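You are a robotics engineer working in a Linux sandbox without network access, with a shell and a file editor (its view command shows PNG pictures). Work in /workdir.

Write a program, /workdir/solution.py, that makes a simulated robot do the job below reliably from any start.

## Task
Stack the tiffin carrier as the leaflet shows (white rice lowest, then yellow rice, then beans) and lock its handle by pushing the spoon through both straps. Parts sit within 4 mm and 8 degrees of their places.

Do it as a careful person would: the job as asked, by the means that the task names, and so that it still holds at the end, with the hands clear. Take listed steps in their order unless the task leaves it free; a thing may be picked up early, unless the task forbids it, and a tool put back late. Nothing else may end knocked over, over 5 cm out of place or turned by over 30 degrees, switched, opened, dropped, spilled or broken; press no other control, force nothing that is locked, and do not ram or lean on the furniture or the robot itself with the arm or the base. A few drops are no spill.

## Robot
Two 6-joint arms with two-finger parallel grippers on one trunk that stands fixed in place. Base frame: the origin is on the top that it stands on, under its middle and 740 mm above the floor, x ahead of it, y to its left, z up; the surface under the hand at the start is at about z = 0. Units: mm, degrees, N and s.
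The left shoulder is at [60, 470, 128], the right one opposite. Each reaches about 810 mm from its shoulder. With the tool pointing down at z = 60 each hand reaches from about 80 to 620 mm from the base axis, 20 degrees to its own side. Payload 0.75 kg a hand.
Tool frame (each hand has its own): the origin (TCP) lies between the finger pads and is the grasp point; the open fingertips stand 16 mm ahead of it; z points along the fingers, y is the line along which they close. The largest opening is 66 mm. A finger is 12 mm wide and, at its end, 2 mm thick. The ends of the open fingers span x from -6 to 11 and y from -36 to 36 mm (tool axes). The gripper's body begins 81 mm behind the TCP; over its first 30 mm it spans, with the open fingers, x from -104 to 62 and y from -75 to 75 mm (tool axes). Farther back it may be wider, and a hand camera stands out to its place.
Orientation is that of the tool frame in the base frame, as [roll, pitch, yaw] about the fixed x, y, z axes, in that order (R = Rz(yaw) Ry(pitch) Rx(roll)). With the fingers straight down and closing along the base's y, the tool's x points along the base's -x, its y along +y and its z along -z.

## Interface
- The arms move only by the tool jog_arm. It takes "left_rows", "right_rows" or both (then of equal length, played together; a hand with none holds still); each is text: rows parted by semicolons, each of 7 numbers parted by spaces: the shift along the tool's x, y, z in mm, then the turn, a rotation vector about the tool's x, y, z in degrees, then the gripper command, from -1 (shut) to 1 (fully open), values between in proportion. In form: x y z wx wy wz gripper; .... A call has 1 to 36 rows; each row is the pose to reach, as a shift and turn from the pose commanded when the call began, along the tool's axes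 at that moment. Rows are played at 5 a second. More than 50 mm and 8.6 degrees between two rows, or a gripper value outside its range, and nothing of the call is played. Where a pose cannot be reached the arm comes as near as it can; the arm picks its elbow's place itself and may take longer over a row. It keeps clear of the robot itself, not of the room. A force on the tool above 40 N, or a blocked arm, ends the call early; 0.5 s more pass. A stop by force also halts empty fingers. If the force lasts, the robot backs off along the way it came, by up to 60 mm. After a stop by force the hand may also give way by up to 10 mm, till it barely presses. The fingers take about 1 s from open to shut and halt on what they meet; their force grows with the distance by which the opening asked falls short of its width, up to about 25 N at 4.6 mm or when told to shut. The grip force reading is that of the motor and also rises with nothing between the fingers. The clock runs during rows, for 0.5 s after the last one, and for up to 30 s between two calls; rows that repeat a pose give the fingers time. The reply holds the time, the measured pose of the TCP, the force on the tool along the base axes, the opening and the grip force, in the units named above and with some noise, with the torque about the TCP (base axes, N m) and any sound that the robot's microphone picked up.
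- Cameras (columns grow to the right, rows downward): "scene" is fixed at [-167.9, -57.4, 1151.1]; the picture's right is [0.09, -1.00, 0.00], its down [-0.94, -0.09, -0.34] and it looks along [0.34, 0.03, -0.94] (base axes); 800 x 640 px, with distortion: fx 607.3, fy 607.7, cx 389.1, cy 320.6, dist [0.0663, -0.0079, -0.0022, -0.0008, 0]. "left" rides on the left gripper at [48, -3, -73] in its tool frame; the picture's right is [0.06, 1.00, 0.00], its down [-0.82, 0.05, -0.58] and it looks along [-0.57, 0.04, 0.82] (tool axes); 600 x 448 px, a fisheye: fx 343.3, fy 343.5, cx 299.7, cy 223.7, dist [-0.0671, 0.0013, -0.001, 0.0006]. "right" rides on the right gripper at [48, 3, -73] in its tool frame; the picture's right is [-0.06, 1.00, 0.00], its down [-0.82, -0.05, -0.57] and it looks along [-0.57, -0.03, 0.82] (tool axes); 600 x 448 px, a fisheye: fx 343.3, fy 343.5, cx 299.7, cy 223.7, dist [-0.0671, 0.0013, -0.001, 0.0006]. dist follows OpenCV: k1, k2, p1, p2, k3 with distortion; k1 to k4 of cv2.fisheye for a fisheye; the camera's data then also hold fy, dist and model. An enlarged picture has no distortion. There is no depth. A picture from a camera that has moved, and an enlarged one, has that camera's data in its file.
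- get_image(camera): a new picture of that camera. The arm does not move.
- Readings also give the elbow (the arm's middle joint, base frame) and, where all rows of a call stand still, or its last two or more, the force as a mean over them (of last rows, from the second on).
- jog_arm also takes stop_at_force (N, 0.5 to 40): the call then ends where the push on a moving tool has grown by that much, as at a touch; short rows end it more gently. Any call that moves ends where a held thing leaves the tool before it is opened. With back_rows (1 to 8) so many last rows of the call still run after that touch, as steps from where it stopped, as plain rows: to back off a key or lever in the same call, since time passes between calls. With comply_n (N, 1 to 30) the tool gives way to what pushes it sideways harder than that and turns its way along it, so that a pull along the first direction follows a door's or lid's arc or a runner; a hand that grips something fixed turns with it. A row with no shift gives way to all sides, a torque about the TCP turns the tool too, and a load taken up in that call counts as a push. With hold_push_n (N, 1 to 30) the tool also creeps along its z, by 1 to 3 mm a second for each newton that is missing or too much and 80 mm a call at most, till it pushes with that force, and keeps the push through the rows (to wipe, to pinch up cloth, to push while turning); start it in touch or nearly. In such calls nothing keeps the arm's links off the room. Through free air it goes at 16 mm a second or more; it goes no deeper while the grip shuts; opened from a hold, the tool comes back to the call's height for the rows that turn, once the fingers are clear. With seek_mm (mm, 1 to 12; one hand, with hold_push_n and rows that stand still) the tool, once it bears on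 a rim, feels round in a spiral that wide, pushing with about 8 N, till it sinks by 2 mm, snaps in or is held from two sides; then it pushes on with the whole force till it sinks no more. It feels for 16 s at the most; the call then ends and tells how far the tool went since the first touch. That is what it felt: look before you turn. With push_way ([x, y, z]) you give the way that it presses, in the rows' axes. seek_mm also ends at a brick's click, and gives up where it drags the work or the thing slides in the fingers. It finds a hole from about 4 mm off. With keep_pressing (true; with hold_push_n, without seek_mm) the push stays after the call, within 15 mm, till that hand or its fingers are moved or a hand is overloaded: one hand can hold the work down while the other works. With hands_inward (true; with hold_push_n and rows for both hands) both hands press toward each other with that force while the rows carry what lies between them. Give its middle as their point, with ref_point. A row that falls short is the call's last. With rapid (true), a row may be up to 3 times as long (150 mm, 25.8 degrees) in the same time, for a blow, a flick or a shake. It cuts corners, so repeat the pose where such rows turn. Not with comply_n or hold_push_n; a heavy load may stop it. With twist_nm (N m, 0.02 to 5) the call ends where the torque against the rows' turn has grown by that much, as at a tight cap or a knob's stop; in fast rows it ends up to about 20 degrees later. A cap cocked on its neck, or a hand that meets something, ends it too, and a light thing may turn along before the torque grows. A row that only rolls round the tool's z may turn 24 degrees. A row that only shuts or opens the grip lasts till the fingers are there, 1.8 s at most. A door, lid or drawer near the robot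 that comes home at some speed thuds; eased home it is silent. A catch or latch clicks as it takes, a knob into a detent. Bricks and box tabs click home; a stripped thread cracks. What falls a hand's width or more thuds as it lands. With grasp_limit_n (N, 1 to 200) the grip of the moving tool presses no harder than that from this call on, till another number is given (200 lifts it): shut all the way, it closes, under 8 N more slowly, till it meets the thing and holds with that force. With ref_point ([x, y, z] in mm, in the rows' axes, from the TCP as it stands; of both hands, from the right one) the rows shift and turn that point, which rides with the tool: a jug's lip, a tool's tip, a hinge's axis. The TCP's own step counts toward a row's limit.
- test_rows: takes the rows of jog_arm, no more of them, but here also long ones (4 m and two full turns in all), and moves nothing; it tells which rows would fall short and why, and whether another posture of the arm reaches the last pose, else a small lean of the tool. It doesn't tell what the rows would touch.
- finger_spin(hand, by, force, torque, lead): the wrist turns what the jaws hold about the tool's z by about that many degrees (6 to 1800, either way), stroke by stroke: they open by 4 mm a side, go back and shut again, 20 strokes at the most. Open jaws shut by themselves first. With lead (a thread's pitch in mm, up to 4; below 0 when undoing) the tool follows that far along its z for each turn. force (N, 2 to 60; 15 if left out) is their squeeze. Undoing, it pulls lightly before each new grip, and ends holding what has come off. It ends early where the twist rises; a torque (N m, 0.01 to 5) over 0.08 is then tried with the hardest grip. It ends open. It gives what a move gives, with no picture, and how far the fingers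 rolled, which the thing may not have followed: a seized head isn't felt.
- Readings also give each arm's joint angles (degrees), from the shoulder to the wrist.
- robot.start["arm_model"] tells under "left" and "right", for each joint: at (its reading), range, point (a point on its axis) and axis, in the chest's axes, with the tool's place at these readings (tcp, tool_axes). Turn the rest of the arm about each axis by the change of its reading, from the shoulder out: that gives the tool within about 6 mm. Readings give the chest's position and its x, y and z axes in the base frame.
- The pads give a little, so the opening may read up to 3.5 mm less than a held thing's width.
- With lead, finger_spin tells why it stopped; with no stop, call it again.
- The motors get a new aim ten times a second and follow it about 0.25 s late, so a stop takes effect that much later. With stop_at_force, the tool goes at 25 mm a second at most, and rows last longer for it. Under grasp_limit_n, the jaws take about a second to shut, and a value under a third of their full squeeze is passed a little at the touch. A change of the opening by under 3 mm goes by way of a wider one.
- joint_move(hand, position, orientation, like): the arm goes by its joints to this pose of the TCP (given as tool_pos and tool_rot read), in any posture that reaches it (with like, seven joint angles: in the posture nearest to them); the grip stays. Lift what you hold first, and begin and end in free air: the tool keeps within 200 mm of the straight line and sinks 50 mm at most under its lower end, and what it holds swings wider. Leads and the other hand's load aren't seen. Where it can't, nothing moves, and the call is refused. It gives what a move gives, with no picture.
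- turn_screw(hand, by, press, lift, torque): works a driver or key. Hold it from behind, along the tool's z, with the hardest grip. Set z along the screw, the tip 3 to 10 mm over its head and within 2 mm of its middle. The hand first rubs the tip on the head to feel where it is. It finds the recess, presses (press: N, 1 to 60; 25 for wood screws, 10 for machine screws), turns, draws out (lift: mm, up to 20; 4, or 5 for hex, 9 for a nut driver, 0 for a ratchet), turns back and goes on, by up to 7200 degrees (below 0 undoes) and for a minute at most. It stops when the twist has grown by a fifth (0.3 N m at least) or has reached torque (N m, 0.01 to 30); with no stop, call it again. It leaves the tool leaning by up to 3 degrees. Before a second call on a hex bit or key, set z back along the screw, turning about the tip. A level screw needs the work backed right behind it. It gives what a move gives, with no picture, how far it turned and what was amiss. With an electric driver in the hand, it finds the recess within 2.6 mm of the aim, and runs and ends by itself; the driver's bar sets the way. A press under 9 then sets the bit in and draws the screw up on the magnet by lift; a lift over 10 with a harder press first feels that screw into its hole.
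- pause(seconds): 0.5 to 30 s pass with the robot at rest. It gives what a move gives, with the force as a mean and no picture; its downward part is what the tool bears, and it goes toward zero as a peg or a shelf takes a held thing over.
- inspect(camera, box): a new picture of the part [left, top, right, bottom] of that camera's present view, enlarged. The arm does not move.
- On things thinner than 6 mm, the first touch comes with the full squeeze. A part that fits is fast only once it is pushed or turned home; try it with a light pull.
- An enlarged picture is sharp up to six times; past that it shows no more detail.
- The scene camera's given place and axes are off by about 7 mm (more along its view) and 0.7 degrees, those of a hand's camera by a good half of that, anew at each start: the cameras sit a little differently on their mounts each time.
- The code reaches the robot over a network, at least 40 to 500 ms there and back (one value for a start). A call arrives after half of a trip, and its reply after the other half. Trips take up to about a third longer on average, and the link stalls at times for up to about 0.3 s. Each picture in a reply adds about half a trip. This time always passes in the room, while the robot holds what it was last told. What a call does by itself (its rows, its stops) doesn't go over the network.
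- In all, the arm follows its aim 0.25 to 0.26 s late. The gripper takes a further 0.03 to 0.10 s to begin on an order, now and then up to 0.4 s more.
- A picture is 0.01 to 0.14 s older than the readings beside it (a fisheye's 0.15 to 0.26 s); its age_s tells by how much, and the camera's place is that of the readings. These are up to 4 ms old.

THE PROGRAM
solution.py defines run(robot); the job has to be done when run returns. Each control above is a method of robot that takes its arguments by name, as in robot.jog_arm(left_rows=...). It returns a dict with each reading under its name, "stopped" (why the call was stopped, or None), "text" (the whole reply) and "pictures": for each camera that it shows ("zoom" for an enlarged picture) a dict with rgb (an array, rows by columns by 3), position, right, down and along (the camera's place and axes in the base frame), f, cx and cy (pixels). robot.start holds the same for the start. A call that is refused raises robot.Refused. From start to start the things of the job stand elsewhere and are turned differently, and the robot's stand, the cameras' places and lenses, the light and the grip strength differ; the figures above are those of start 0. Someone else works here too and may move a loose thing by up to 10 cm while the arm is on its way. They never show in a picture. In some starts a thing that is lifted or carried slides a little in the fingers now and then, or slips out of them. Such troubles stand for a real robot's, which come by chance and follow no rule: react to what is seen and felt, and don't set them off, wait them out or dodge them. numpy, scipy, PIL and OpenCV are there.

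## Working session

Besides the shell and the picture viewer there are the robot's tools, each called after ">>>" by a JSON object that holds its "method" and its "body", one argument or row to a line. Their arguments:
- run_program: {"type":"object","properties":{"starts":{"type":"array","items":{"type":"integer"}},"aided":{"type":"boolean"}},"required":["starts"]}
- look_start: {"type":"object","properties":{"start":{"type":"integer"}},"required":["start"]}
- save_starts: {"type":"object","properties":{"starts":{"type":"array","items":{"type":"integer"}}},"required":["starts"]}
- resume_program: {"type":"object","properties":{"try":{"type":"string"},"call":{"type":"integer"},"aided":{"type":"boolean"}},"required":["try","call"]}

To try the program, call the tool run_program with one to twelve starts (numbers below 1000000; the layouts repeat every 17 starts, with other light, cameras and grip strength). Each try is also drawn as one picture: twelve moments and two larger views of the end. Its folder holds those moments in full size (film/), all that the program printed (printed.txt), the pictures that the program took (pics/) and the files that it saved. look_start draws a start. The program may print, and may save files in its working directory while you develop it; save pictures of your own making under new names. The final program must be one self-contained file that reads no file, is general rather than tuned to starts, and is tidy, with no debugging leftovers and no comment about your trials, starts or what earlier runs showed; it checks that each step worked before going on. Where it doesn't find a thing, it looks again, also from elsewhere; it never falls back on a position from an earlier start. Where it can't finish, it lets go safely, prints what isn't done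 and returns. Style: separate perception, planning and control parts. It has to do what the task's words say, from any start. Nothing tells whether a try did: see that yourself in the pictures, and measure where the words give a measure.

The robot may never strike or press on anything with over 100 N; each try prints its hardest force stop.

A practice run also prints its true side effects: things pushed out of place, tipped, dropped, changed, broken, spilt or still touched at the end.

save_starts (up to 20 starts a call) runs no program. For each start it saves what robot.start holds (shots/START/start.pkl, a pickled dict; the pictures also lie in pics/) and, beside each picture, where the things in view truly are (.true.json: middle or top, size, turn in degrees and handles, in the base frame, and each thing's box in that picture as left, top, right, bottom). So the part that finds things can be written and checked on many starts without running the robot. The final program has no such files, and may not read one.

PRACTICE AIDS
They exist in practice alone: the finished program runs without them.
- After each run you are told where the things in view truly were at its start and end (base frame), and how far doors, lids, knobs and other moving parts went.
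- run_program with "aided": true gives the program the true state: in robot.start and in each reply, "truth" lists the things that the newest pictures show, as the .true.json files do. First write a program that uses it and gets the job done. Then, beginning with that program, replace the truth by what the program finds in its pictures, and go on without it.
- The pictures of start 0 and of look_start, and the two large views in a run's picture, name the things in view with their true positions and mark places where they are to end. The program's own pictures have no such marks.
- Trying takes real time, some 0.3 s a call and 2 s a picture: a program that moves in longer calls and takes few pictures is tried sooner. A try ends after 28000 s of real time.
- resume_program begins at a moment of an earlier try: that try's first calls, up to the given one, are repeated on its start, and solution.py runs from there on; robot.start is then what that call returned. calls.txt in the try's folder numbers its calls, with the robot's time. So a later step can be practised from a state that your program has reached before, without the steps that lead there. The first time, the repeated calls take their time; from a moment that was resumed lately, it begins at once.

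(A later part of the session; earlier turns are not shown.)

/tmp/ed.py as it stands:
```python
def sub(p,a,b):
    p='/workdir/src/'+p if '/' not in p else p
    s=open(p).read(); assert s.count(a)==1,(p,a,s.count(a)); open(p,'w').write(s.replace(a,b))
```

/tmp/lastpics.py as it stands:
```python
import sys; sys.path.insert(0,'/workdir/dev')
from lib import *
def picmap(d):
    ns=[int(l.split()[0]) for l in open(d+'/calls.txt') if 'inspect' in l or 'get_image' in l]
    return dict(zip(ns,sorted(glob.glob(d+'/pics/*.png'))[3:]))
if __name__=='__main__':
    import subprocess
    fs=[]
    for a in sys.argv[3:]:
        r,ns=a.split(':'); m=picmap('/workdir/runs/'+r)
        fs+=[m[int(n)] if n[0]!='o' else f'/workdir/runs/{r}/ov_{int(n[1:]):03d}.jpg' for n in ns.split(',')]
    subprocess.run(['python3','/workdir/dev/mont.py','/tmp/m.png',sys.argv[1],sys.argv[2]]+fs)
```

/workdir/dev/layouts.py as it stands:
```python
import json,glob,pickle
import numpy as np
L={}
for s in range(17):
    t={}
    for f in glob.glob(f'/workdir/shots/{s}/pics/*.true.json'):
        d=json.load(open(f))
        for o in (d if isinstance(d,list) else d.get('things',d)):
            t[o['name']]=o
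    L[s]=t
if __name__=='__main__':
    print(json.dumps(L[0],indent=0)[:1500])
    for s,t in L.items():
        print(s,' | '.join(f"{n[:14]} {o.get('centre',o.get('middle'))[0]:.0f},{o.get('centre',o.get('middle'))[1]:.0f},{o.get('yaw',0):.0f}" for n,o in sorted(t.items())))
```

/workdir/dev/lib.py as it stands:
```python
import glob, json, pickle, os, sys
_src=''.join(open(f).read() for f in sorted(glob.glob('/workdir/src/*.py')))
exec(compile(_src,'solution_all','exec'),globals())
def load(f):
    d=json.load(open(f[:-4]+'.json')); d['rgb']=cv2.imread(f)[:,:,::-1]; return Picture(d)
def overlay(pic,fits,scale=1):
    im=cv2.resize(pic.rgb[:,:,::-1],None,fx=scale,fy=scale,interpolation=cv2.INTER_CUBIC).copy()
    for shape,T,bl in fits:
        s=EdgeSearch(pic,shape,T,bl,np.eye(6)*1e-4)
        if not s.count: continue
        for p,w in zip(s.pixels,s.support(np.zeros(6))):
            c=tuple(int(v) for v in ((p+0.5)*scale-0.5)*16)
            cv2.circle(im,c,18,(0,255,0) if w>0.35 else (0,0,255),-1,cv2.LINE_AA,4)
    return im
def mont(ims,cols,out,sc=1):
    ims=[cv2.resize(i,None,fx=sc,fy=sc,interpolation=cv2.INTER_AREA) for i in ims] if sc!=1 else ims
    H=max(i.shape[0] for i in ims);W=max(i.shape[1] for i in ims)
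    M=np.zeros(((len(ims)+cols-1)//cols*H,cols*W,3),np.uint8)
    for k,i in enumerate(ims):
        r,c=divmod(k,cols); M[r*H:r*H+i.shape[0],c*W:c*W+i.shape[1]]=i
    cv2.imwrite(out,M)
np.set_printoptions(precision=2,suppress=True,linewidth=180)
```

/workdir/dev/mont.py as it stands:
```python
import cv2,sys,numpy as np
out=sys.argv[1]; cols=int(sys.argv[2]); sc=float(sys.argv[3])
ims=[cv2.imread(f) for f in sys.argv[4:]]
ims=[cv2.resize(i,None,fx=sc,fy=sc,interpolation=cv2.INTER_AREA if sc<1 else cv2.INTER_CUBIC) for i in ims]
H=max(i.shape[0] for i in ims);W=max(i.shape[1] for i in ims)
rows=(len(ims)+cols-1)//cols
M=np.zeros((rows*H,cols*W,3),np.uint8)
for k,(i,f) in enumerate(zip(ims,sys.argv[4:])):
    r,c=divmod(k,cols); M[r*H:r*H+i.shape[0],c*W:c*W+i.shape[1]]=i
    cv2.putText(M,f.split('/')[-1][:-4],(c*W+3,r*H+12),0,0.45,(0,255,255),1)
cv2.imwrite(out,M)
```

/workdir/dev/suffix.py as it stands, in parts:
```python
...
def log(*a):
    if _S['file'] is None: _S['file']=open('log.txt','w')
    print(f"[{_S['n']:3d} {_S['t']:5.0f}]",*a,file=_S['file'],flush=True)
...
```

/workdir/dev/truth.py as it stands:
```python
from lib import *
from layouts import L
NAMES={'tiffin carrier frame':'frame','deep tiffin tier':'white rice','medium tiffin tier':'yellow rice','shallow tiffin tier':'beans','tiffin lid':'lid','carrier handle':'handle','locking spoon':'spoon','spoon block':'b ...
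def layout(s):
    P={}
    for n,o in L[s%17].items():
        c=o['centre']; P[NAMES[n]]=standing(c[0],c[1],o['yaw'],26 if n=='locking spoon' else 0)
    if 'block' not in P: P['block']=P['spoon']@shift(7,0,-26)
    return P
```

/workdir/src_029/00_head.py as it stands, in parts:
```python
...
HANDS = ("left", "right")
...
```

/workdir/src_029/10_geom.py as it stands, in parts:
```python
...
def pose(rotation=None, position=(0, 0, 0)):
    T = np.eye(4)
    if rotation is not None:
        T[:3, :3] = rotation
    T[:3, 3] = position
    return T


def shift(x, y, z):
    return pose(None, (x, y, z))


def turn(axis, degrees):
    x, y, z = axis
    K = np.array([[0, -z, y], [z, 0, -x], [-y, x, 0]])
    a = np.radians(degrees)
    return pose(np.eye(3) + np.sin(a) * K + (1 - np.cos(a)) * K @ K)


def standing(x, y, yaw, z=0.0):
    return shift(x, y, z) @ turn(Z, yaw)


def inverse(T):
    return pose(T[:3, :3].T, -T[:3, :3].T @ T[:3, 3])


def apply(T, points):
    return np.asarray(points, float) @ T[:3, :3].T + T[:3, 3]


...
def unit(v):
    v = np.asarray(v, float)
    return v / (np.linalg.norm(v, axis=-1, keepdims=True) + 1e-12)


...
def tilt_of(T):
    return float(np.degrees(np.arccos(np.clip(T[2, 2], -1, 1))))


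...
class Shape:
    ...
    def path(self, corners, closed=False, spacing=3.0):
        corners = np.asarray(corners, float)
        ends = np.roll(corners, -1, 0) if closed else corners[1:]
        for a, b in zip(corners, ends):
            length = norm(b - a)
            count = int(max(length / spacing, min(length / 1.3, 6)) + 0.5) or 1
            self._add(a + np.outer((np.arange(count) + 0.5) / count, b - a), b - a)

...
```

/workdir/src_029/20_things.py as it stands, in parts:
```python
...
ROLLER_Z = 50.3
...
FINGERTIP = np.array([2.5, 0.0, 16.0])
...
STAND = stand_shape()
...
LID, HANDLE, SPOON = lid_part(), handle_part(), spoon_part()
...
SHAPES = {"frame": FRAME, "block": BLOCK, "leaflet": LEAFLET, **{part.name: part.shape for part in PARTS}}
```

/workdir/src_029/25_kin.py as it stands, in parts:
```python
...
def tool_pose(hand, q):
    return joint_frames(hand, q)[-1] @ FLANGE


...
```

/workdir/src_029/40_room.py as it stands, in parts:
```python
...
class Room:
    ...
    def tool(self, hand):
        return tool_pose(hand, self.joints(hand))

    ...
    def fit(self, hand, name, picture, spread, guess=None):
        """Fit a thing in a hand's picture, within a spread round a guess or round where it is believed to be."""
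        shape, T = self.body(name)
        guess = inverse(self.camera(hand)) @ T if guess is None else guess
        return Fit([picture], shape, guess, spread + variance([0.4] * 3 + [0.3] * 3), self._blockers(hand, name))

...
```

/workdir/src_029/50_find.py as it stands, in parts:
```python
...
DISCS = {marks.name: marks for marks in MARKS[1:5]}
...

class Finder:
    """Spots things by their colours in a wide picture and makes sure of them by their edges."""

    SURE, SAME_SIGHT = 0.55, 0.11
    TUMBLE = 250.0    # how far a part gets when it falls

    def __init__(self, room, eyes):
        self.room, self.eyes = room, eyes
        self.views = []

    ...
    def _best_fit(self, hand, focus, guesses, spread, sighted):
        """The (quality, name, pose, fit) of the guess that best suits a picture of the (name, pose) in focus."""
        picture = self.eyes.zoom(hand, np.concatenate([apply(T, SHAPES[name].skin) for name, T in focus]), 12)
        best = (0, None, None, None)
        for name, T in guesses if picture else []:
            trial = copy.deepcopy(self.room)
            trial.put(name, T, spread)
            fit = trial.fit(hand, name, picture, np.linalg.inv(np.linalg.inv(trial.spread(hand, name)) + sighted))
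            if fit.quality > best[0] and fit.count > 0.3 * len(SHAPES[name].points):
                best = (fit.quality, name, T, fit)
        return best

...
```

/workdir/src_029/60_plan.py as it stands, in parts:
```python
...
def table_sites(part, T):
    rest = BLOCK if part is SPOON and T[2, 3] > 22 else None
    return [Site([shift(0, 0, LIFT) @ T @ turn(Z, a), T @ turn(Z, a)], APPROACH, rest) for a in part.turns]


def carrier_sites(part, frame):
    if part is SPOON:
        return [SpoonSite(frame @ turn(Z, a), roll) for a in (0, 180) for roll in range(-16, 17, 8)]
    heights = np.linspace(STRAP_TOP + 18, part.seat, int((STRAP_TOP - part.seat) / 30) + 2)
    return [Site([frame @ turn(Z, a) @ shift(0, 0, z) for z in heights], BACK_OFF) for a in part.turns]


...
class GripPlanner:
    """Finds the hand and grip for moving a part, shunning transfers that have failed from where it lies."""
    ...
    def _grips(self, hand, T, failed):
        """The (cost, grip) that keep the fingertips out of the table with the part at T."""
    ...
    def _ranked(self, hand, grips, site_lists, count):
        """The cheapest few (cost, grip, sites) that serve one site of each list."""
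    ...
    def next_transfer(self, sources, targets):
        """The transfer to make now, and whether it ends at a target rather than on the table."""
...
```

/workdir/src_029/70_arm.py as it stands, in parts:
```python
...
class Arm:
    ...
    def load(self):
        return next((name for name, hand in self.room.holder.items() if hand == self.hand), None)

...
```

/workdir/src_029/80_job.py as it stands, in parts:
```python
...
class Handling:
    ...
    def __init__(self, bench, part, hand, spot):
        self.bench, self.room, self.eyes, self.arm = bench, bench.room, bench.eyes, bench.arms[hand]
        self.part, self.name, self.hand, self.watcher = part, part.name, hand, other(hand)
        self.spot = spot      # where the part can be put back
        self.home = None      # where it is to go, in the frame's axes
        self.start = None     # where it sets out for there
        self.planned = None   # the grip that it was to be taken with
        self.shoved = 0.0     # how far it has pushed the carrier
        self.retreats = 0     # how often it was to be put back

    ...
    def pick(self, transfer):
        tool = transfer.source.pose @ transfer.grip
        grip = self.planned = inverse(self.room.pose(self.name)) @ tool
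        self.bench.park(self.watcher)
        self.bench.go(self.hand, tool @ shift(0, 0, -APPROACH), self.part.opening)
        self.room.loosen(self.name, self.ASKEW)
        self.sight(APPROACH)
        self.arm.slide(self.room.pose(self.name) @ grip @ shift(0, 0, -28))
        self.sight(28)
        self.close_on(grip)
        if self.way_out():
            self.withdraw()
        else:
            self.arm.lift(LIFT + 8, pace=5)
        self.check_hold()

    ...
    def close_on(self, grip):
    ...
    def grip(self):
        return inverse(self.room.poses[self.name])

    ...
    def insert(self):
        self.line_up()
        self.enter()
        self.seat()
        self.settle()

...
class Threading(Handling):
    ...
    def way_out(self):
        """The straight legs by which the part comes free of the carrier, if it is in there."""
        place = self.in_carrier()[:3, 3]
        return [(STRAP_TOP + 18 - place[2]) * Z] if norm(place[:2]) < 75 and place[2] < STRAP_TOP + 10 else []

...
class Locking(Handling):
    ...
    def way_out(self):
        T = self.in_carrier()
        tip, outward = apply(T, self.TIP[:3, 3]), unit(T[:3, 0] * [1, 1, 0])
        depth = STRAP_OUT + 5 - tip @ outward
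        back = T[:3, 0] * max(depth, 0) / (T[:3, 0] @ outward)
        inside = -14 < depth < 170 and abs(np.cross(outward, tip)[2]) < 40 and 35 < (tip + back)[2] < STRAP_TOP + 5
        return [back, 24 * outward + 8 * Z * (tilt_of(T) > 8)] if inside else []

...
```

```bash
cd /workdir; awk -F'[][ ]+' '$2>=447 && $2<=480' runs/029_start2055/log.txt | cut -c1-210 | sed 's/want\[[^]]*\]//; s/sag\[[^]]*\]//; s/miss\[[^]]*\]//' | grep -v "wide"; python3 /tmp/lastpics.py 4 0.55 029_start2055:o450,o454,o469,o473,o509,o513,o542,o563
```

```text
[447   745]  move r  7   xyz[ 3.1 -3.4 -0.3]  F[2. 1. 2.] w43.7
[448   745]    fit r spoon       q0.79 n205 d[ 0.2  0.  -1.1 -0.3 -0.5  0.2] sd[2.8 2.4 2.3 1.  0.8 0.6]
[448   745] == close_on spoon
[449   746]  move r  4   xyz[ 6.8  0.7 10.3]  F[ 9.  2. 30.] w44.7
[450   746]    fit r spoon       q0.76 n202 d[-0.2  0.2 -0.3 -0.1 -0.3  0.1] sd[2.1 1.7 1.8 0.8 0.6 0.5]
[451   748]  move r  1   xyz[-0.5 -1.8 -0.4]  F[ 2.  3. -1.] w43.9
[452   750]  jaws right 0 -> 6.8
[453   752]  move r  9   xyz[-3.  -3.2 -2. ]  F[-0.  0. -4.] w6.8
[454   752]    fit r spoon       q0.80 n 83 d[ 0.   0.3  0.   0.1 -0.  -0.5] sd[1.7 1.3 1.9 1.6 1.6 1.5]
[454   752] == TROUBLE the spoon has slid toward the fingertips
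[454   752] == recover spoon
[454   752] == set_down spoon
[455   753]  move r  2   xyz[ 1.2 -1.3  0.6]  F[-2. -4.  0.] w6.8
[456   753]    fit r spoon       q0.81 n 82 d[-0.   0.   0.1  0.1  0.  -0. ] sd[1.6 0.3 1.4 1.5 0.9 0.4]
[457   755]  move r  5   xyz[1.9 1.7 1.2]  F[1. 0. 2.] w6.8
[458   758]  move r  7   xyz[-1.6 -1.   0.7]  F[1. 2. 2.] w6.8
[458   758] == release spoon 75.0
[459   759]  jaws right 44 -> 42.9
[460   763]  move r 16   xyz[-2.5 -1.6 -3.9]  F[-1. -1. -3.] w43.3
[461   763]    fit r spoon       q0.83 n206 d[ 0.5 -1.3 -3.6 -0.2  0.8 -0.3] sd[6.7 6.4 3.8 1.2 1.2 3.2]
[461   763] == plan spoon right cost 4.3 tilt 16 at [ 3.5  0.  -6.2] last False [270.   50.    4.8]
[461   763] == pick spoon
[461   763] == park  left
[462   778]  move r 23   xyz[ 2.3 -0.6  0.4]  F[3. 5. 0.] w43.3
[463   783]  move r 23   xyz[-1.3  0.3 -0.1]  F[1. 6. 1.] w43.3
[464   784]  move r  4   xyz[-1.2 -0.3 -2.1]  F[1. 1. 3.] w43.3
[465   784]    fit r spoon       q0.86 n274 d[ 0.2  2.4 -2.7  0.6  1.3 -0. ] sd[4.5 5.6 5.3 1.9 2.2 1.4]
[466   787]  move r  7   xyz[-0.3 -1.1  0.1]  F[0. 1. 2.] w43.3
[467   787]    fit r spoon       q0.84 n220 d[-0.4  0.8 -0.7  0.1  0.4 -0. ] sd[2.  2.6 2.6 1.6 0.8 0.6]
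[467   787] == close_on spoon
[468   789]  move r  4   xyz[-3.2  0.9  6.1]  F[ -9. -13.  32.] w41.6
[469   789]    fit r spoon       q0.81 n220 d[-0.2  0.5 -0.3  0.   0.2  0. ] sd[1.6 2.1 2.  1.5 0.6 0.5]
[470   790]  move r  1   xyz[ 0.3 -0.7 -0.7]  F[ 0.  1. -1.] w43.8
[471   792]  jaws right 0 -> 6.7
[472   794]  move r  9   xyz[ 0.6 -1.9 -1.8]  F[-0. -1. -5.] w6.7
[473   794]    fit r spoon       q0.55 n171 d[ 1.   0.  -0.8 -0.   1.8 -0.8] sd[1.3 1.3 1.9 2.  1.6 1.5]
[473   794] == TROUBLE the spoon has slid toward the fingertips
[473   794] == recover spoon
[473   794] == set_down spoon
[474   796]  move r  5   xyz[-0.3 -1.6 -2. ]  F[-2. -5. -1.] w6.7
[475   796]    fit r spoon       q0.83 n175 d[ 0.   0.   0.1  0.1  0.3 -0. ] sd[0.6 0.3 1.7 2.3 1.  0.2]
[476   798]  move r  5   xyz[2.  2.  1.6]  F[-0.  2.  2.] w6.7
[477   800]  move r  8   xyz[1.3 1.3 0.8]  F[ 0. -0.  8.] w6.8
[477   800] == release spoon 75.0
[478   802] STOPPED time: 801.6
[479   802] == TROUBLE the right arm was stopped: stopped in row 1 (right hand): the force on the tool passed its limit at 47 N (the readings are from after the stop); the commanded pose is now the measured one
[479   802] == recover spoon
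[480   807]  move r 20   xyz[-0.3 -2.7 -2.4]  F[-0.  0. -3.] w43.8
[480   807] == search  spoon
[480   807] == park  left
```

View /tmp/m.png

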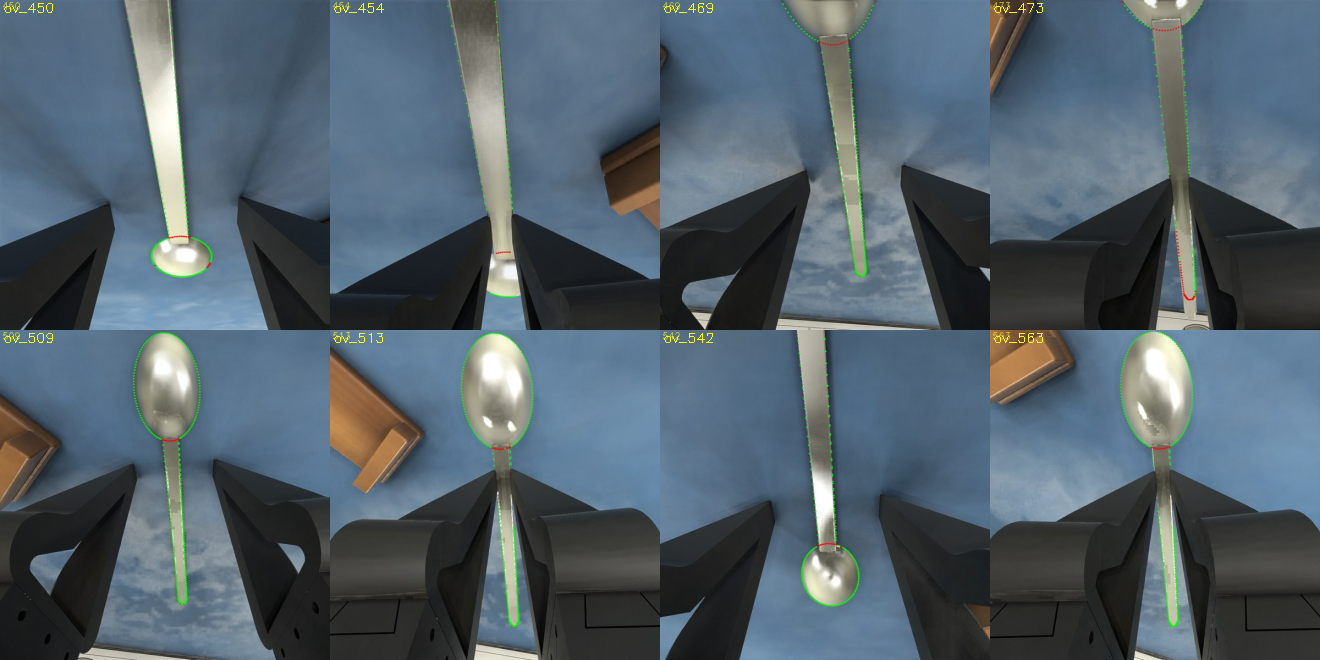

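```bash
cd /workdir; cat > /tmp/t3066.py <<'EOF'
import sys; sys.path.insert(0,'/workdir/dev')
from truth import *
import time
if len(sys.argv)<2:
  fits=pickle.load(open('/workdir/runs/029_start2055/log.pkl','rb'))[0]
  for f in fits:
    if f['name']=='spoon' and f['n'] in (428,450,469,509,542) and 'spoon' in f['truth']:
        t=f['truth']['spoon']; T=f['poses']['spoon']; tool=tool_pose('right',f['joints']['right'])
        print(f['n'],t['centre'],'tilt',t['tilt'],'est z',T[2,3].round(1),'tips z',apply(tool,FINGERTIP+np.outer((-.5,.5),44*Y))[:,2].round(1))
fits=pickle.load(open('/workdir/runs/029_start3066/log.pkl','rb'))[0]
P=dict(fits[-1]['poses']); print(fits[-1]['n'],fits[-1]['truth'].get('handle',{}).get('tilt'),{k:v[:3,3].round().tolist() for k,v in P.items()})
part=HANDLE
rest=turn(X,111)@shift(0,15.6,-30.2); z=apply(rest,part.shape.skin)[:,2].min()
for yaw in (111,291):
    T=standing(0,0,yaw,-z)@rest; T[:2,3]+=np.array([293,145])-apply(T,(0,0,29))[:2]
    print('roller',apply(T,(0,0,ROLLER_Z)))
    ob=[(SHAPES[n],U) for n,U in P.items() if n!=part.name]+[(STAND,np.eye(4))]
    gp=GripPlanner(part,ob); src=table_sites(part,T)
    for hand in HANDS:
        R=gp._ranked(hand,gp._grips(hand,T,()),[src],8)
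        print(yaw,hand,[(round(c,1),round(180-tilt_of(g))) for c,g,s in R])
    t0=time.time()
    try:
        t,last=gp.next_transfer(src,carrier_sites(part,P['frame'])); print(last,t.hand,t.cost,t.target.pose[:3,3],time.time()-t0)
    except Trouble as e: print(e,time.time()-t0)
EOF
python3 /tmp/t3066.py
```

```text
450 [169.0, -184.0, 4.0] tilt 180 est z 2.3 tips z [5.9 5.3]
469 [167.0, -179.0, 4.0] tilt 180 est z 2.9 tips z [3.5 3.4]
509 [167.0, -174.0, 4.0] tilt 180 est z 4.1 tips z [2.4 2. ]
542 [175.0, -148.0, 4.0] tilt 180 est z 3.4 tips z [2.7 2.4]
392 0 {'handle': [247.0, 141.0, 42.0], 'frame': [411.0, 139.0, -1.0], 'beans': [412.0, 138.0, 103.0], 'spoon': [240.0, -396.0, 26.0], 'block': [239.0, -400.0, 0.0], 'leaflet': [665.0, -260.0, 0.0], 'white rice': [412.0, 138.0, 3.0], 'yellow rice': [411.0, 138.0, 57.0], 'lid': [411.0, 139.0, 141.0]}
roller [311.56 152.13   7.36]
111 left []
111 right []
no grip takes the handle to the carrier 2.710339307785034
roller [274.44 137.87   7.36]
291 left [(np.float64(1.4), 97), (np.float64(1.4), 89), (np.float64(1.6), 89), (np.float64(1.9), 89), (np.float64(2.3), 97), (np.float64(2.8), 89), (np.float64(3.0), 97), (np.float64(3.2), 89)]
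291 right [(np.float64(1.9), 89), (np.float64(2.0), 89), (np.float64(2.5), 89), (np.float64(2.6), 89), (np.float64(3.4), 97), (np.float64(3.8), 97), (np.float64(4.2), 81), (np.float64(4.3), 96)]
True left 2.8641421286841875 [411.3  139.63 164.39] 8.477724075317383
```

```bash
cd /workdir; cat > /tmp/e5.py <<'EOF'
import sys; sys.path.insert(0,'/tmp')
from ed import sub
sub('80_job.py','''        self.close_on(grip)
        if self.way_out():
''','''        self.close_on(grip)
        if apply(self.room.tool(self.hand), FINGERTIP)[2] < 8:    # the table lets the fingers go no deeper
            self.planned = self.grip()
        if self.way_out():
''')
sub('80_job.py',"# the grip that it was to be taken with","# the grip that it should be held with")
sub('50_find.py','''            if fit.quality > best[0] and fit.count > 0.3 * len(SHAPES[name].points):
''','''            if fit.quality > best[0] and fit.count > 0.3 * len(SHAPES[name].points) and not edge_on(name, fit.T):
''')
sub('50_find.py','''class Finder:
''','''def edge_on(name, T):
    """Whether a round part at T in a camera's frame shows its rim as a line, which any straight edge would suit."""
    return name in DISCS and unit(inverse(T)[:3, 3] - DISCS[name].middle)[2] < 0.15


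class Finder:
''')
EOF
python3 /tmp/e5.py; ./build.sh; rm -rf src_030; cp -r src src_030; grep -h "== identify [wybl]" runs/029_start*/log.txt | grep -v "\[-75\| -20" | awk '{print $NF}' | wc -l; sed -n '/^def edge_on/,$p' src/50_find.py
```

```text
2521 solution.py
85
def edge_on(name, T):
    """Whether a round part at T in a camera's frame shows its rim as a line, which any straight edge would suit."""
    return name in DISCS and unit(inverse(T)[:3, 3] - DISCS[name].middle)[2] < 0.15


class Finder:
    """Spots things by their colours in a wide picture and makes sure of them by their edges."""

    SURE, SAME_SIGHT = 0.55, 0.11
    TUMBLE = 250.0    # how far a part gets when it falls

    def __init__(self, room, eyes):
        self.room, self.eyes = room, eyes
        self.views = []

    def _marks(self, names):
        stacked = [marks.on_carrier(self.room.poses[marks.name][2, 3]) for marks in MARKS[:-2]
                   if marks.name in self.room.stack()]
        return [marks for marks in (stacked[-1:] or MARKS[:1]) + MARKS[1:] if marks.name in names]

    def _sight(self, hand, marks, spot):
        return unit(apply(inverse(self.room.camera(hand)) @ spot, marks.middle))

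    def scan(self, hand, wanted):
        """Look for the wanted things in a hand's present view, and strike out those that are found."""
        room, view = self.room, View(self.eyes, hand)
        if "leaflet" in wanted:
            self.views.append(view)
        self._spot(view, wanted, self._standing)
        self._spot(view, wanted, self._fallen)
        self._take_bearing(hand, set(room.poses) - set(room.holder) - wanted - {"block", "leaflet"})

    def _sightings(self, view, catalogue):
        """The (score, line of sight, marks, spot) of whatever shows the colours of some of the marks."""
        return [(score, self._sight(view.hand, marks, spot), marks, spot) for marks in catalogue
                for score, spot in marks.matches(self.room, [view], marks.LIKELY)]

    def _apart(self, sightings, sights):
        return [s for s in sightings if all(norm(s[1] - sight) > self.SAME_SIGHT for sight in sights)]

    def _standing(self, view, wanted):
        """Sightings of things that stand on the table, and not where another is known to be."""
        room = self.room
        known = [self._sight(view.hand, marks, room.pose(marks.name) @ inverse(marks.rests[0]))
                 for marks in self._marks(set(room.poses) - set(room.holder) - wanted)]
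        return self._apart(self._sightings(view, self._marks(wanted)), known)

    def _fallen(self, view, wanted):
        """Sightings of parts that have fallen, and may have landed on others or knocked them aside."""
        catalogue = [marks for marks in FALLEN_MARKS if marks.name in wanted and marks.name in self.room.poses]
        return [(score, sight, marks, spot) for score, sight, marks, spot in self._sightings(view, catalogue)
                if self._may_lie(marks.name, spot @ marks.rests[0]) and not self._on_leaflet(view.hand, sight)]

    def _may_lie(self, name, T):
        """Whether a part can have fallen to T, and has something to rest on there."""
        return (norm((T - self.room.pose(name))[:2, 3]) < self.TUMBLE
                and (T[2, 3] < 30 or clearance([(SHAPES[name], T)], self.room.things(but=[name])) < 20))

    def _on_leaflet(self, hand, sight):
        """Whether a line of sight ends on the leaflet, whose drawings offer edges to suit any shape."""
        if "leaflet" not in self.room.poses:
            return False
        camera = inverse(self.room.pose("leaflet")) @ self.room.camera(hand)
        return LEAFLET.hides(camera[:3, 3], apply(camera, [900 * sight]), 0)[0]

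    def _spot(self, view, wanted, sightings):
        """Take a close look at one sighting after another, the best first."""
        tried = []
        while wanted and len(tried) < 8:
            spotted = self._apart(sightings(view, wanted), tried)
            if not spotted:
                break
            _, aim, best, _ = max(spotted, key=lambda s: s[0])
            tried.append(aim)
            guesses = [(marks.name, spot @ rest) for _, sight, marks, spot in spotted
                       for rest in marks.rests if norm(sight - aim) < self.SAME_SIGHT]
            wanted.discard(self.identify(view.hand, guesses, best.spread, best.sighted))

    def _take_bearing(self, hand, names):
        """Look again at the known thing in plain view whose place is least sure, which trues the arm."""
        room, doubts = self.room, {}
        for name in sorted(names):
            middle = apply(inverse(room.camera(hand)), room.pose(name)[:3, 3])
            if norm(middle) < 560 and abs(unit(middle)[0]) < (0.2 if middle[1] > -0.2 * middle[2] else 0.45) \
                    and abs(unit(middle)[1]) < 0.45:
                doubts[name] = np.trace(room.spread(hand, name)[:3, :3])
        if doubts and max(doubts.values()) > 5 ** 2:
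            name = max(doubts, key=doubts.get)
            self.eyes.look(hand, [name], margin=40, jolts={name: MOVED})

    def _best_fit(self, hand, focus, guesses, spread, sighted):
        """The (quality, name, pose, fit) of the guess that best suits a picture of the (name, pose) in focus."""
        picture = self.eyes.zoom(hand, np.concatenate([apply(T, SHAPES[name].skin) for name, T in focus]), 12)
        best = (0, None, None, None)
        for name, T in guesses if picture else []:
            trial = copy.deepcopy(self.room)
            trial.put(name, T, spread)
            fit = trial.fit(hand, name, picture, np.linalg.inv(np.linalg.inv(trial.spread(hand, name)) + sighted))
            if fit.quality > best[0] and fit.count > 0.3 * len(SHAPES[name].points) and not edge_on(name, fit.T):
                best = (fit.quality, name, T, fit)
        return best

    def identify(self, hand, guesses, spread, sighted=0):
        """Tell by the edges which of the (name, pose) is there, if any, and enter it in the room.

        `sighted` is what is known beyond the spread about its pose in this very view, as an inverse covariance.
        """
        room = self.room
        quality, name, T, fit = self._best_fit(hand, guesses, guesses, spread, sighted)
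        tier = any(name == part.name for part in TIERS)
        if quality > Eyes.GOOD_FIT and (quality < self.SURE or tier and loop_evidence(fit) < 0):
            closer = [(name, room.camera(hand) @ fit.T)]
            guesses = [(name, T @ turned) for turned in (LOOP_TURNS if tier else AS_IT_IS)]
            quality, name, T, fit = self._best_fit(hand, closer, guesses, spread, sighted)
        if quality < self.SURE or not self.colours_suit(hand, name, room.camera(hand) @ fit.T):
            return None
        room.put(name, T, spread)
        room.update(hand, name, fit)
        if name == "spoon" and np.isclose(T[2, 3], ON_BLOCK[2, 3]):
            room.put("block", room.pose(name) @ inverse(ON_BLOCK) @ shift(7, 0, 0), 0)
        return name

    def colours_suit(self, hand, name, T):
        """The round parts are alike in their edges: whether one at T shows the food that it should, and no other."""
        if name not in DISCS:
            return True
        colour, z = DISCS[name].groups[0][1], DISCS[name].middle[2]
        seen = View(self.eyes, hand).at(apply(inverse(self.room.camera(hand)) @ T, np.r_[ring(30, z), ring(15, z)]))
        least = max((seen < DARK).sum(), 16) / 4
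        return colour == next((food for food in (YELLOW, GREEN) if (seen == food).sum() > least), PLAIN)

    def place_leaflet(self):
        """Enter the leaflet, which is only in the way, where all views so far show it. Tell whether that is sure."""
        score, T = max(LEAFLET_MARKS.matches(self.room, self.views, 0.4), key=lambda match: match[0], default=(0, None))
        if score:
            self.room.put("leaflet", T, 0)
        return score > Marks.LIKELY
```

>>> {"method": "run_program", "body": {
  "starts": [4080,4081,4082,4083,4084,4085,4086,4087,4088,4089,4090,4091],
  "aided": false
}}

```text
start 4080: the program ran to its end; ended at 686 s after 382 calls; force stops 0; side effects: none; picture: runs/030_start4080/film.png
truly, at the start (base frame, mm): tiffin carrier frame middle [229.0, -57.0, 92.0], turned -44.0 degrees; deep tiffin tier middle [328.0, -232.0, 29.0], turned -95.0 degrees; medium tiffin tier middle [278.0, 173.0, 25.0], turned 11.0 degrees; shallow tiffin tier middle [408.0, -34.0, 21.0], turned 143.0 degrees; tiffin lid middle [308.0, -496.0, 12.0], turned 117.0 degrees; carrier handle middle [445.0, 254.0, 29.0], turned 108.0 degrees; locking spoon middle [193.0, -303.0, 23.0], turned -116.0 degrees; spoon block middle [190.0, -310.0, 12.0], turned -116.0 degrees; leaflet middle [595.0, -394.0, 133.0], turned -91.0 degrees
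truly, at the end (base frame, mm): tiffin carrier frame middle [229.0, -56.0, 92.0], turned -44.0 degrees; deep tiffin tier middle [230.0, -57.0, 32.0], turned 136.0 degrees; medium tiffin tier middle [230.0, -58.0, 82.0], turned -45.0 degrees; shallow tiffin tier middle [229.0, -57.0, 124.0], turned 135.0 degrees; tiffin lid middle [228.0, -56.0, 153.0], turned 58.0 degrees; carrier handle middle [230.0, -56.0, 194.0], turned 135.0 degrees; locking spoon middle [238.0, -64.0, 167.0], turned -44.0 degrees; spoon block middle [190.0, -310.0, 12.0], turned -116.0 degrees; leaflet middle [595.0, -394.0, 133.0], turned -91.0 degrees
The carrier is stacked and locked.
calls 382 sim 686s real 1624s

start 4081: the program ran to its end; ended at 835 s after 437 calls; force stops 0; side effects: none; picture: runs/030_start4081/film.png
truly, at the start (base frame, mm): tiffin carrier frame middle [419.0, 81.0, 92.0], turned 178.0 degrees; deep tiffin tier middle [245.0, 15.0, 29.0], turned -180.0 degrees; medium tiffin tier middle [380.0, 474.0, 25.0], turned 61.0 degrees; shallow tiffin tier middle [115.0, 199.0, 21.0], turned -57.0 degrees; tiffin lid middle [322.0, -211.0, 12.0], turned -52.0 degrees; carrier handle middle [516.0, 306.0, 29.0], turned -31.0 degrees; locking spoon middle [159.0, -272.0, 23.0], turned -70.0 degrees; spoon block middle [161.0, -278.0, 12.0], turned -70.0 degrees; leaflet middle [625.0, -238.0, 133.0], turned -97.0 degrees
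truly, at the end (base frame, mm): tiffin carrier frame middle [419.0, 82.0, 92.0], turned 178.0 degrees; deep tiffin tier middle [420.0, 82.0, 32.0], turned 178.0 degrees; medium tiffin tier middle [420.0, 81.0, 82.0], turned -2.0 degrees; shallow tiffin tier middle [421.0, 82.0, 124.0], turned 178.0 degrees; tiffin lid middle [419.0, 82.0, 153.0], turned 22.0 degrees; carrier handle middle [420.0, 83.0, 194.0], turned 178.0 degrees; locking spoon middle [407.0, 81.0, 167.0], turned 178.0 degrees; spoon block middle [161.0, -279.0, 12.0], turned -70.0 degrees
Trouble with the beans: the beans is not where it was
The carrier is stacked and locked.
calls 437 sim 835s real 1814s

start 4082: the program ran to its end; ended at 844 s after 496 calls; force stops 0; side effects: none; picture: runs/030_start4082/film.png
truly, at the start (base frame, mm): tiffin carrier frame middle [393.0, 138.0, 92.0], turned 102.0 degrees; deep tiffin tier middle [159.0, -52.0, 29.0], turned 80.0 degrees; medium tiffin tier middle [266.0, 472.0, 25.0], turned -158.0 degrees; shallow tiffin tier middle [203.0, 165.0, 21.0], turned 22.0 degrees; tiffin lid middle [307.0, -100.0, 12.0], turned 0.0 degrees; carrier handle middle [242.0, 312.0, 29.0], turned 141.0 degrees; locking spoon middle [64.0, -258.0, 23.0], turned -93.0 degrees; leaflet middle [528.0, -236.0, 133.0], turned -95.0 degrees; spoon block middle [63.0, -265.0, 12.0], turned -93.0 degrees
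truly, at the end (base frame, mm): tiffin carrier frame middle [394.0, 137.0, 92.0], turned 99.0 degrees; deep tiffin tier middle [395.0, 138.0, 32.0], turned -81.0 degrees; medium tiffin tier middle [395.0, 137.0, 82.0], turned 100.0 degrees; shallow tiffin tier middle [394.0, 138.0, 124.0], turned 98.0 degrees; tiffin lid middle [395.0, 137.0, 153.0], turned -84.0 degrees; carrier handle middle [394.0, 137.0, 194.0], turned 99.0 degrees; locking spoon middle [393.0, 151.0, 167.0], turned 99.0 degrees; leaflet middle [528.0, -236.0, 133.0], turned -95.0 degrees; spoon block middle [63.0, -265.0, 12.0], turned -93.0 degrees
Trouble with the lid: the lid is not where it was
Trouble with the lid: the right arm was stopped: stopped in row 9 (right hand): the held thing left the tool; the commanded pose is now the measured one
Trouble with the spoon: the left arm was stopped: stopped in row 9 (left hand): the held thing left the tool; the commanded pose is now the measured one
The carrier is stacked and locked.
calls 496 sim 844s real 1923s

start 4083: the program ran to its end; ended at 634 s after 388 calls; force stops 0; side effects: none; picture: runs/030_start4083/film.png
truly, at the start (base frame, mm): tiffin carrier frame middle [406.0, -13.0, 92.0], turned 15.0 degrees; deep tiffin tier middle [227.0, -84.0, 29.0], turned 153.0 degrees; medium tiffin tier middle [484.0, 261.0, 25.0], turned 31.0 degrees; shallow tiffin tier middle [240.0, 141.0, 21.0], turned 124.0 degrees; tiffin lid middle [401.0, -355.0, 12.0], turned -90.0 degrees; carrier handle middle [595.0, 72.0, 29.0], turned -25.0 degrees; locking spoon middle [256.0, -310.0, 23.0], turned -120.0 degrees; spoon block middle [252.0, -316.0, 12.0], turned -120.0 degrees; leaflet middle [604.0, -248.0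, 133.0], turned -93.0 degrees
truly, at the end (base frame, mm): tiffin carrier frame middle [407.0, -14.0, 92.0], turned 16.0 degrees; deep tiffin tier middle [407.0, -14.0, 32.0], turned -165.0 degrees; medium tiffin tier middle [408.0, -15.0, 82.0], turned 16.0 degrees; shallow tiffin tier middle [408.0, -15.0, 124.0], turned -164.0 degrees; tiffin lid middle [407.0, -14.0, 153.0], turned -89.0 degrees; carrier handle middle [406.0, -16.0, 194.0], turned 16.0 degrees; locking spoon middle [394.0, -17.0, 167.0], turned -164.0 degrees; spoon block middle [252.0, -316.0, 12.0], turned -120.0 degrees; leaflet middle [604.0, -248.0, 133.0], turned -93.0 degrees
Trouble with the yellow rice: the yellow rice is not where it was
The carrier is stacked and locked.
calls 388 sim 634s real 1623s

start 4084: the program ran to its end; ended at 715 s after 418 calls; force stops 0; side effects: none; picture: runs/030_start4084/film.png
truly, at the start (base frame, mm): tiffin carrier frame middle [359.0, 40.0, 92.0], turned 166.0 degrees; deep tiffin tier middle [200.0, -96.0, 29.0], turned -98.0 degrees; medium tiffin tier middle [468.0, 377.0, 25.0], turned 64.0 degrees; shallow tiffin tier middle [279.0, 286.0, 21.0], turned 131.0 degrees; tiffin lid middle [374.0, -184.0, 12.0], turned -178.0 degrees; carrier handle middle [484.0, 159.0, 29.0], turned 95.0 degrees; locking spoon middle [264.0, -348.0, 23.0], turned -77.0 degrees; spoon block middle [265.0, -355.0, 12.0], turned -77.0 degrees; leaflet middle [658.0, -228.0, 133.0], turned -91.0 degrees
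truly, at the end (base frame, mm): tiffin carrier frame middle [359.0, 40.0, 92.0], turned 166.0 degrees; deep tiffin tier middle [360.0, 39.0, 32.0], turned 166.0 degrees; medium tiffin tier middle [360.0, 40.0, 82.0], turned -14.0 degrees; shallow tiffin tier middle [359.0, 40.0, 124.0], turned 166.0 degrees; tiffin lid middle [359.0, 40.0, 153.0], turned -11.0 degrees; carrier handle middle [361.0, 40.0, 194.0], turned -14.0 degrees; locking spoon middle [348.0, 42.0, 167.0], turned 166.0 degrees; spoon block middle [265.0, -355.0, 12.0], turned -77.0 degrees
The carrier is stacked and locked.
calls 418 sim 715s real 1683s

start 4085: the program ran to its end; ended at 639 s after 373 calls; force stops 0; side effects: none; picture: runs/030_start4085/film.png
truly, at the start (base frame, mm): tiffin carrier frame middle [252.0, 69.0, 92.0], turned -59.0 degrees; deep tiffin tier middle [206.0, -128.0, 29.0], turned 95.0 degrees; medium tiffin tier middle [379.0, 419.0, 25.0], turned -61.0 degrees; shallow tiffin tier middle [74.0, 232.0, 21.0], turned 60.0 degrees; tiffin lid middle [358.0, -119.0, 12.0], turned 59.0 degrees; carrier handle middle [365.0, 248.0, 29.0], turned 14.0 degrees; locking spoon middle [287.0, -357.0, 23.0], turned -109.0 degrees; spoon block middle [284.0, -364.0, 12.0], turned -109.0 degrees; leaflet middle [579.0, -233.0, 133.0], turned -92.0 degrees
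truly, at the end (base frame, mm): tiffin carrier frame middle [252.0, 69.0, 92.0], turned -59.0 degrees; deep tiffin tier middle [253.0, 68.0, 32.0], turned 121.0 degrees; medium tiffin tier middle [252.0, 68.0, 82.0], turned -59.0 degrees; shallow tiffin tier middle [253.0, 68.0, 124.0], turned 121.0 degrees; tiffin lid middle [252.0, 69.0, 153.0], turned 120.0 degrees; carrier handle middle [252.0, 69.0, 194.0], turned -59.0 degrees; locking spoon middle [259.0, 58.0, 167.0], turned -59.0 degrees; spoon block middle [284.0, -364.0, 12.0], turned -109.0 degrees; leaflet middle [579.0, -233.0, 133.0], turned -92.0 degrees
Trouble with the white rice: the white rice is not where it was
The carrier is stacked and locked.
calls 373 sim 639s real 1568s

start 4086: the program ran to its end; ended at 846 s after 428 calls; force stops 0; side effects: none; picture: runs/030_start4086/film.png
truly, at the start (base frame, mm): tiffin carrier frame middle [407.0, 138.0, 92.0], turned 169.0 degrees; deep tiffin tier middle [207.0, -183.0, 29.0], turned -92.0 degrees; medium tiffin tier middle [275.0, 377.0, 25.0], turned -149.0 degrees; shallow tiffin tier middle [231.0, -21.0, 21.0], turned -53.0 degrees; tiffin lid middle [434.0, -372.0, 12.0], turned 156.0 degrees; carrier handle middle [269.0, 169.0, 29.0], turned 94.0 degrees; locking spoon middle [231.0, -397.0, 23.0], turned -114.0 degrees; spoon block middle [228.0, -403.0, 12.0], turned -114.0 degrees; leaflet middle [657.0, -263.0, 133.0], turned -90.0 degrees
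truly, at the end (base frame, mm): tiffin carrier frame middle [407.0, 139.0, 92.0], turned 169.0 degrees; deep tiffin tier middle [406.0, 139.0, 32.0], turned 168.0 degrees; medium tiffin tier middle [408.0, 139.0, 82.0], turned -12.0 degrees; shallow tiffin tier middle [407.0, 138.0, 124.0], turned -12.0 degrees; tiffin lid middle [406.0, 139.0, 153.0], turned -20.0 degrees; carrier handle middle [405.0, 138.0, 194.0], turned 169.0 degrees; locking spoon middle [397.0, 141.0, 167.0], turned 169.0 degrees; spoon block middle [227.0, -405.0, 12.0], turned -115.0 degrees
The carrier is stacked and locked.
calls 428 sim 846s real 1745s

start 4087: the program ran to its end; ended at 615 s after 417 calls; force stops 0; side effects: none; picture: runs/030_start4087/film.png
truly, at the start (base frame, mm): tiffin carrier frame middle [377.0, 42.0, 92.0], turned -91.0 degrees; deep tiffin tier middle [222.0, -17.0, 29.0], turned -172.0 degrees; medium tiffin tier middle [271.0, 416.0, 25.0], turned 64.0 degrees; shallow tiffin tier middle [152.0, 202.0, 21.0], turned -117.0 degrees; tiffin lid middle [391.0, -123.0, 12.0], turned -59.0 degrees; carrier handle middle [472.0, 198.0, 29.0], turned 109.0 degrees; locking spoon middle [228.0, -349.0, 23.0], turned -69.0 degrees; spoon block middle [231.0, -356.0, 12.0], turned -69.0 degrees; leaflet middle [604.0, -165.0, 133.0], turned -92.0 degrees
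truly, at the end (base frame, mm): tiffin carrier frame middle [378.0, 41.0, 92.0], turned -91.0 degrees; deep tiffin tier middle [379.0, 42.0, 32.0], turned -91.0 degrees; medium tiffin tier middle [379.0, 42.0, 82.0], turned -91.0 degrees; shallow tiffin tier middle [379.0, 42.0, 124.0], turned -91.0 degrees; tiffin lid middle [378.0, 42.0, 153.0], turned 75.0 degrees; carrier handle middle [379.0, 42.0, 194.0], turned 89.0 degrees; locking spoon middle [379.0, 28.0, 167.0], turned -91.0 degrees; spoon block middle [230.0, -356.0, 12.0], turned -69.0 degrees
The carrier is stacked and locked.
calls 417 sim 614s real 1586s

start 4088: the program ran to its end; ended at 888 s after 464 calls; force stops 0; side effects: none; picture: runs/030_start4088/film.png
truly, at the start (base frame, mm): tiffin carrier frame middle [277.0, 141.0, 92.0], turned -77.0 degrees; deep tiffin tier middle [387.0, -53.0, 29.0], turned -152.0 degrees; medium tiffin tier middle [360.0, 469.0, 25.0], turned 172.0 degrees; shallow tiffin tier middle [469.0, 120.0, 21.0], turned 29.0 degrees; tiffin lid middle [312.0, -250.0, 12.0], turned -137.0 degrees; carrier handle middle [253.0, 302.0, 29.0], turned 15.0 degrees; locking spoon middle [142.0, -152.0, 23.0], turned -98.0 degrees; spoon block middle [141.0, -159.0, 12.0], turned -98.0 degrees; leaflet middle [612.0, -202.0, 133.0], turned -90.0 degrees
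truly, at the end (base frame, mm): tiffin carrier frame middle [277.0, 141.0, 92.0], turned -77.0 degrees; deep tiffin tier middle [277.0, 140.0, 32.0], turned 103.0 degrees; medium tiffin tier middle [277.0, 140.0, 82.0], turned 103.0 degrees; shallow tiffin tier middle [277.0, 140.0, 124.0], turned 103.0 degrees; tiffin lid middle [276.0, 140.0, 153.0], turned 171.0 degrees; carrier handle middle [276.0, 141.0, 194.0], turned 103.0 degrees; locking spoon middle [279.0, 127.0, 167.0], turned -77.0 degrees
Trouble with the white rice: the left arm was stopped: stopped in row 10 (left hand): the held thing left the tool; the commanded pose is now the measured one
Trouble with the white rice: the white rice has left the hand
Trouble with the yellow rice: the left arm was stopped: stopped in row 11 (left hand): the held thing left the tool; the commanded pose is now the measured one
The carrier is stacked and locked.
calls 464 sim 888s real 2000s

start 4089: the program ran to its end; ended at 713 s after 412 calls; force stops 0; side effects: none; picture: runs/030_start4089/film.png
truly, at the start (base frame, mm): tiffin carrier frame middle [425.0, -102.0, 92.0], turned 159.0 degrees; deep tiffin tier middle [168.0, -12.0, 29.0], turned 167.0 degrees; medium tiffin tier middle [273.0, 491.0, 25.0], turned 175.0 degrees; shallow tiffin tier middle [328.0, 330.0, 21.0], turned -101.0 degrees; tiffin lid middle [415.0, -344.0, 12.0], turned 19.0 degrees; carrier handle middle [261.0, 111.0, 29.0], turned 19.0 degrees; locking spoon middle [295.0, -271.0, 23.0], turned -97.0 degrees; spoon block middle [294.0, -278.0, 12.0], turned -97.0 degrees; leaflet middle [651.0, -204.0, 133.0], turned -90.0 degrees
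truly, at the end (base frame, mm): tiffin carrier frame middle [426.0, -102.0, 92.0], turned 160.0 degrees; deep tiffin tier middle [426.0, -100.0, 32.0], turned 160.0 degrees; medium tiffin tier middle [427.0, -101.0, 82.0], turned 160.0 degrees; shallow tiffin tier middle [427.0, -101.0, 124.0], turned -20.0 degrees; tiffin lid middle [427.0, -102.0, 153.0], turned 88.0 degrees; carrier handle middle [428.0, -101.0, 194.0], turned -20.0 degrees; locking spoon middle [415.0, -96.0, 167.0], turned 160.0 degrees; spoon block middle [294.0, -278.0, 12.0], turned -97.0 degrees
The carrier is stacked and locked.
calls 412 sim 713s real 1648s

start 4090: the program ran to its end; ended at 620 s after 399 calls; force stops 0; side effects: none; picture: runs/030_start4090/film.png
truly, at the start (base frame, mm): tiffin carrier frame middle [211.0, 66.0, 92.0], turned 106.0 degrees; deep tiffin tier middle [194.0, -116.0, 29.0], turned -2.0 degrees; medium tiffin tier middle [252.0, 409.0, 25.0], turned -175.0 degrees; shallow tiffin tier middle [523.0, 15.0, 21.0], turned 146.0 degrees; tiffin lid middle [350.0, -114.0, 12.0], turned -8.0 degrees; carrier handle middle [340.0, 279.0, 29.0], turned -39.0 degrees; locking spoon middle [298.0, -323.0, 23.0], turned -89.0 degrees; spoon block middle [298.0, -330.0, 12.0], turned -89.0 degrees; leaflet middle [555.0, -321.0, 133.0], turned -86.0 degrees
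truly, at the end (base frame, mm): tiffin carrier frame middle [186.0, 121.0, 92.0], turned 112.0 degrees; deep tiffin tier middle [185.0, 121.0, 32.0], turned -68.0 degrees; medium tiffin tier middle [185.0, 122.0, 82.0], turned 112.0 degrees; shallow tiffin tier middle [185.0, 121.0, 124.0], turned 112.0 degrees; tiffin lid middle [186.0, 120.0, 153.0], turned -49.0 degrees; carrier handle middle [186.0, 120.0, 194.0], turned -68.0 degrees; locking spoon middle [191.0, 110.0, 167.0], turned -68.0 degrees; spoon block middle [298.0, -330.0, 12.0], turned -89.0 degrees; leaflet middle [555.0, -321.0, 133.0], turned -86.0 degrees
The carrier is stacked and locked.
calls 399 sim 620s real 1636s

start 4091: the program ran to its end; ended at 955 s after 455 calls; force stops 0; side effects: none; picture: runs/030_start4091/film.png
truly, at the start (base frame, mm): tiffin carrier frame middle [335.0, 186.0, 92.0], turned 13.0 degrees; deep tiffin tier middle [292.0, 29.0, 29.0], turned -171.0 degrees; medium tiffin tier middle [406.0, 522.0, 25.0], turned -177.0 degrees; shallow tiffin tier middle [230.0, 338.0, 21.0], turned -91.0 degrees; tiffin lid middle [355.0, -178.0, 12.0], turned -58.0 degrees; carrier handle middle [464.0, 347.0, 29.0], turned -83.0 degrees; locking spoon middle [132.0, -142.0, 23.0], turned -117.0 degrees; leaflet middle [620.0, -247.0, 133.0], turned -100.0 degrees
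truly, at the end (base frame, mm): tiffin carrier frame middle [337.0, 183.0, 92.0], turned 12.0 degrees; deep tiffin tier middle [337.0, 182.0, 32.0], turned 12.0 degrees; medium tiffin tier middle [337.0, 183.0, 82.0], turned 11.0 degrees; shallow tiffin tier middle [338.0, 184.0, 124.0], turned -168.0 degrees; tiffin lid middle [337.0, 183.0, 153.0], turned 137.0 degrees; carrier handle middle [338.0, 183.0, 194.0], turned -168.0 degrees; locking spoon middle [325.0, 180.0, 167.0], turned -167.0 degrees
Trouble with the white rice: the white rice has slid toward the fingertips
Trouble with the white rice: the left arm does not reach
Trouble with the white rice: the left arm was stopped: stopped in row 10 (left hand): the held thing left the tool; the commanded pose is now the measured one
The carrier is stacked and locked.
calls 455 sim 955s real 1912s
```

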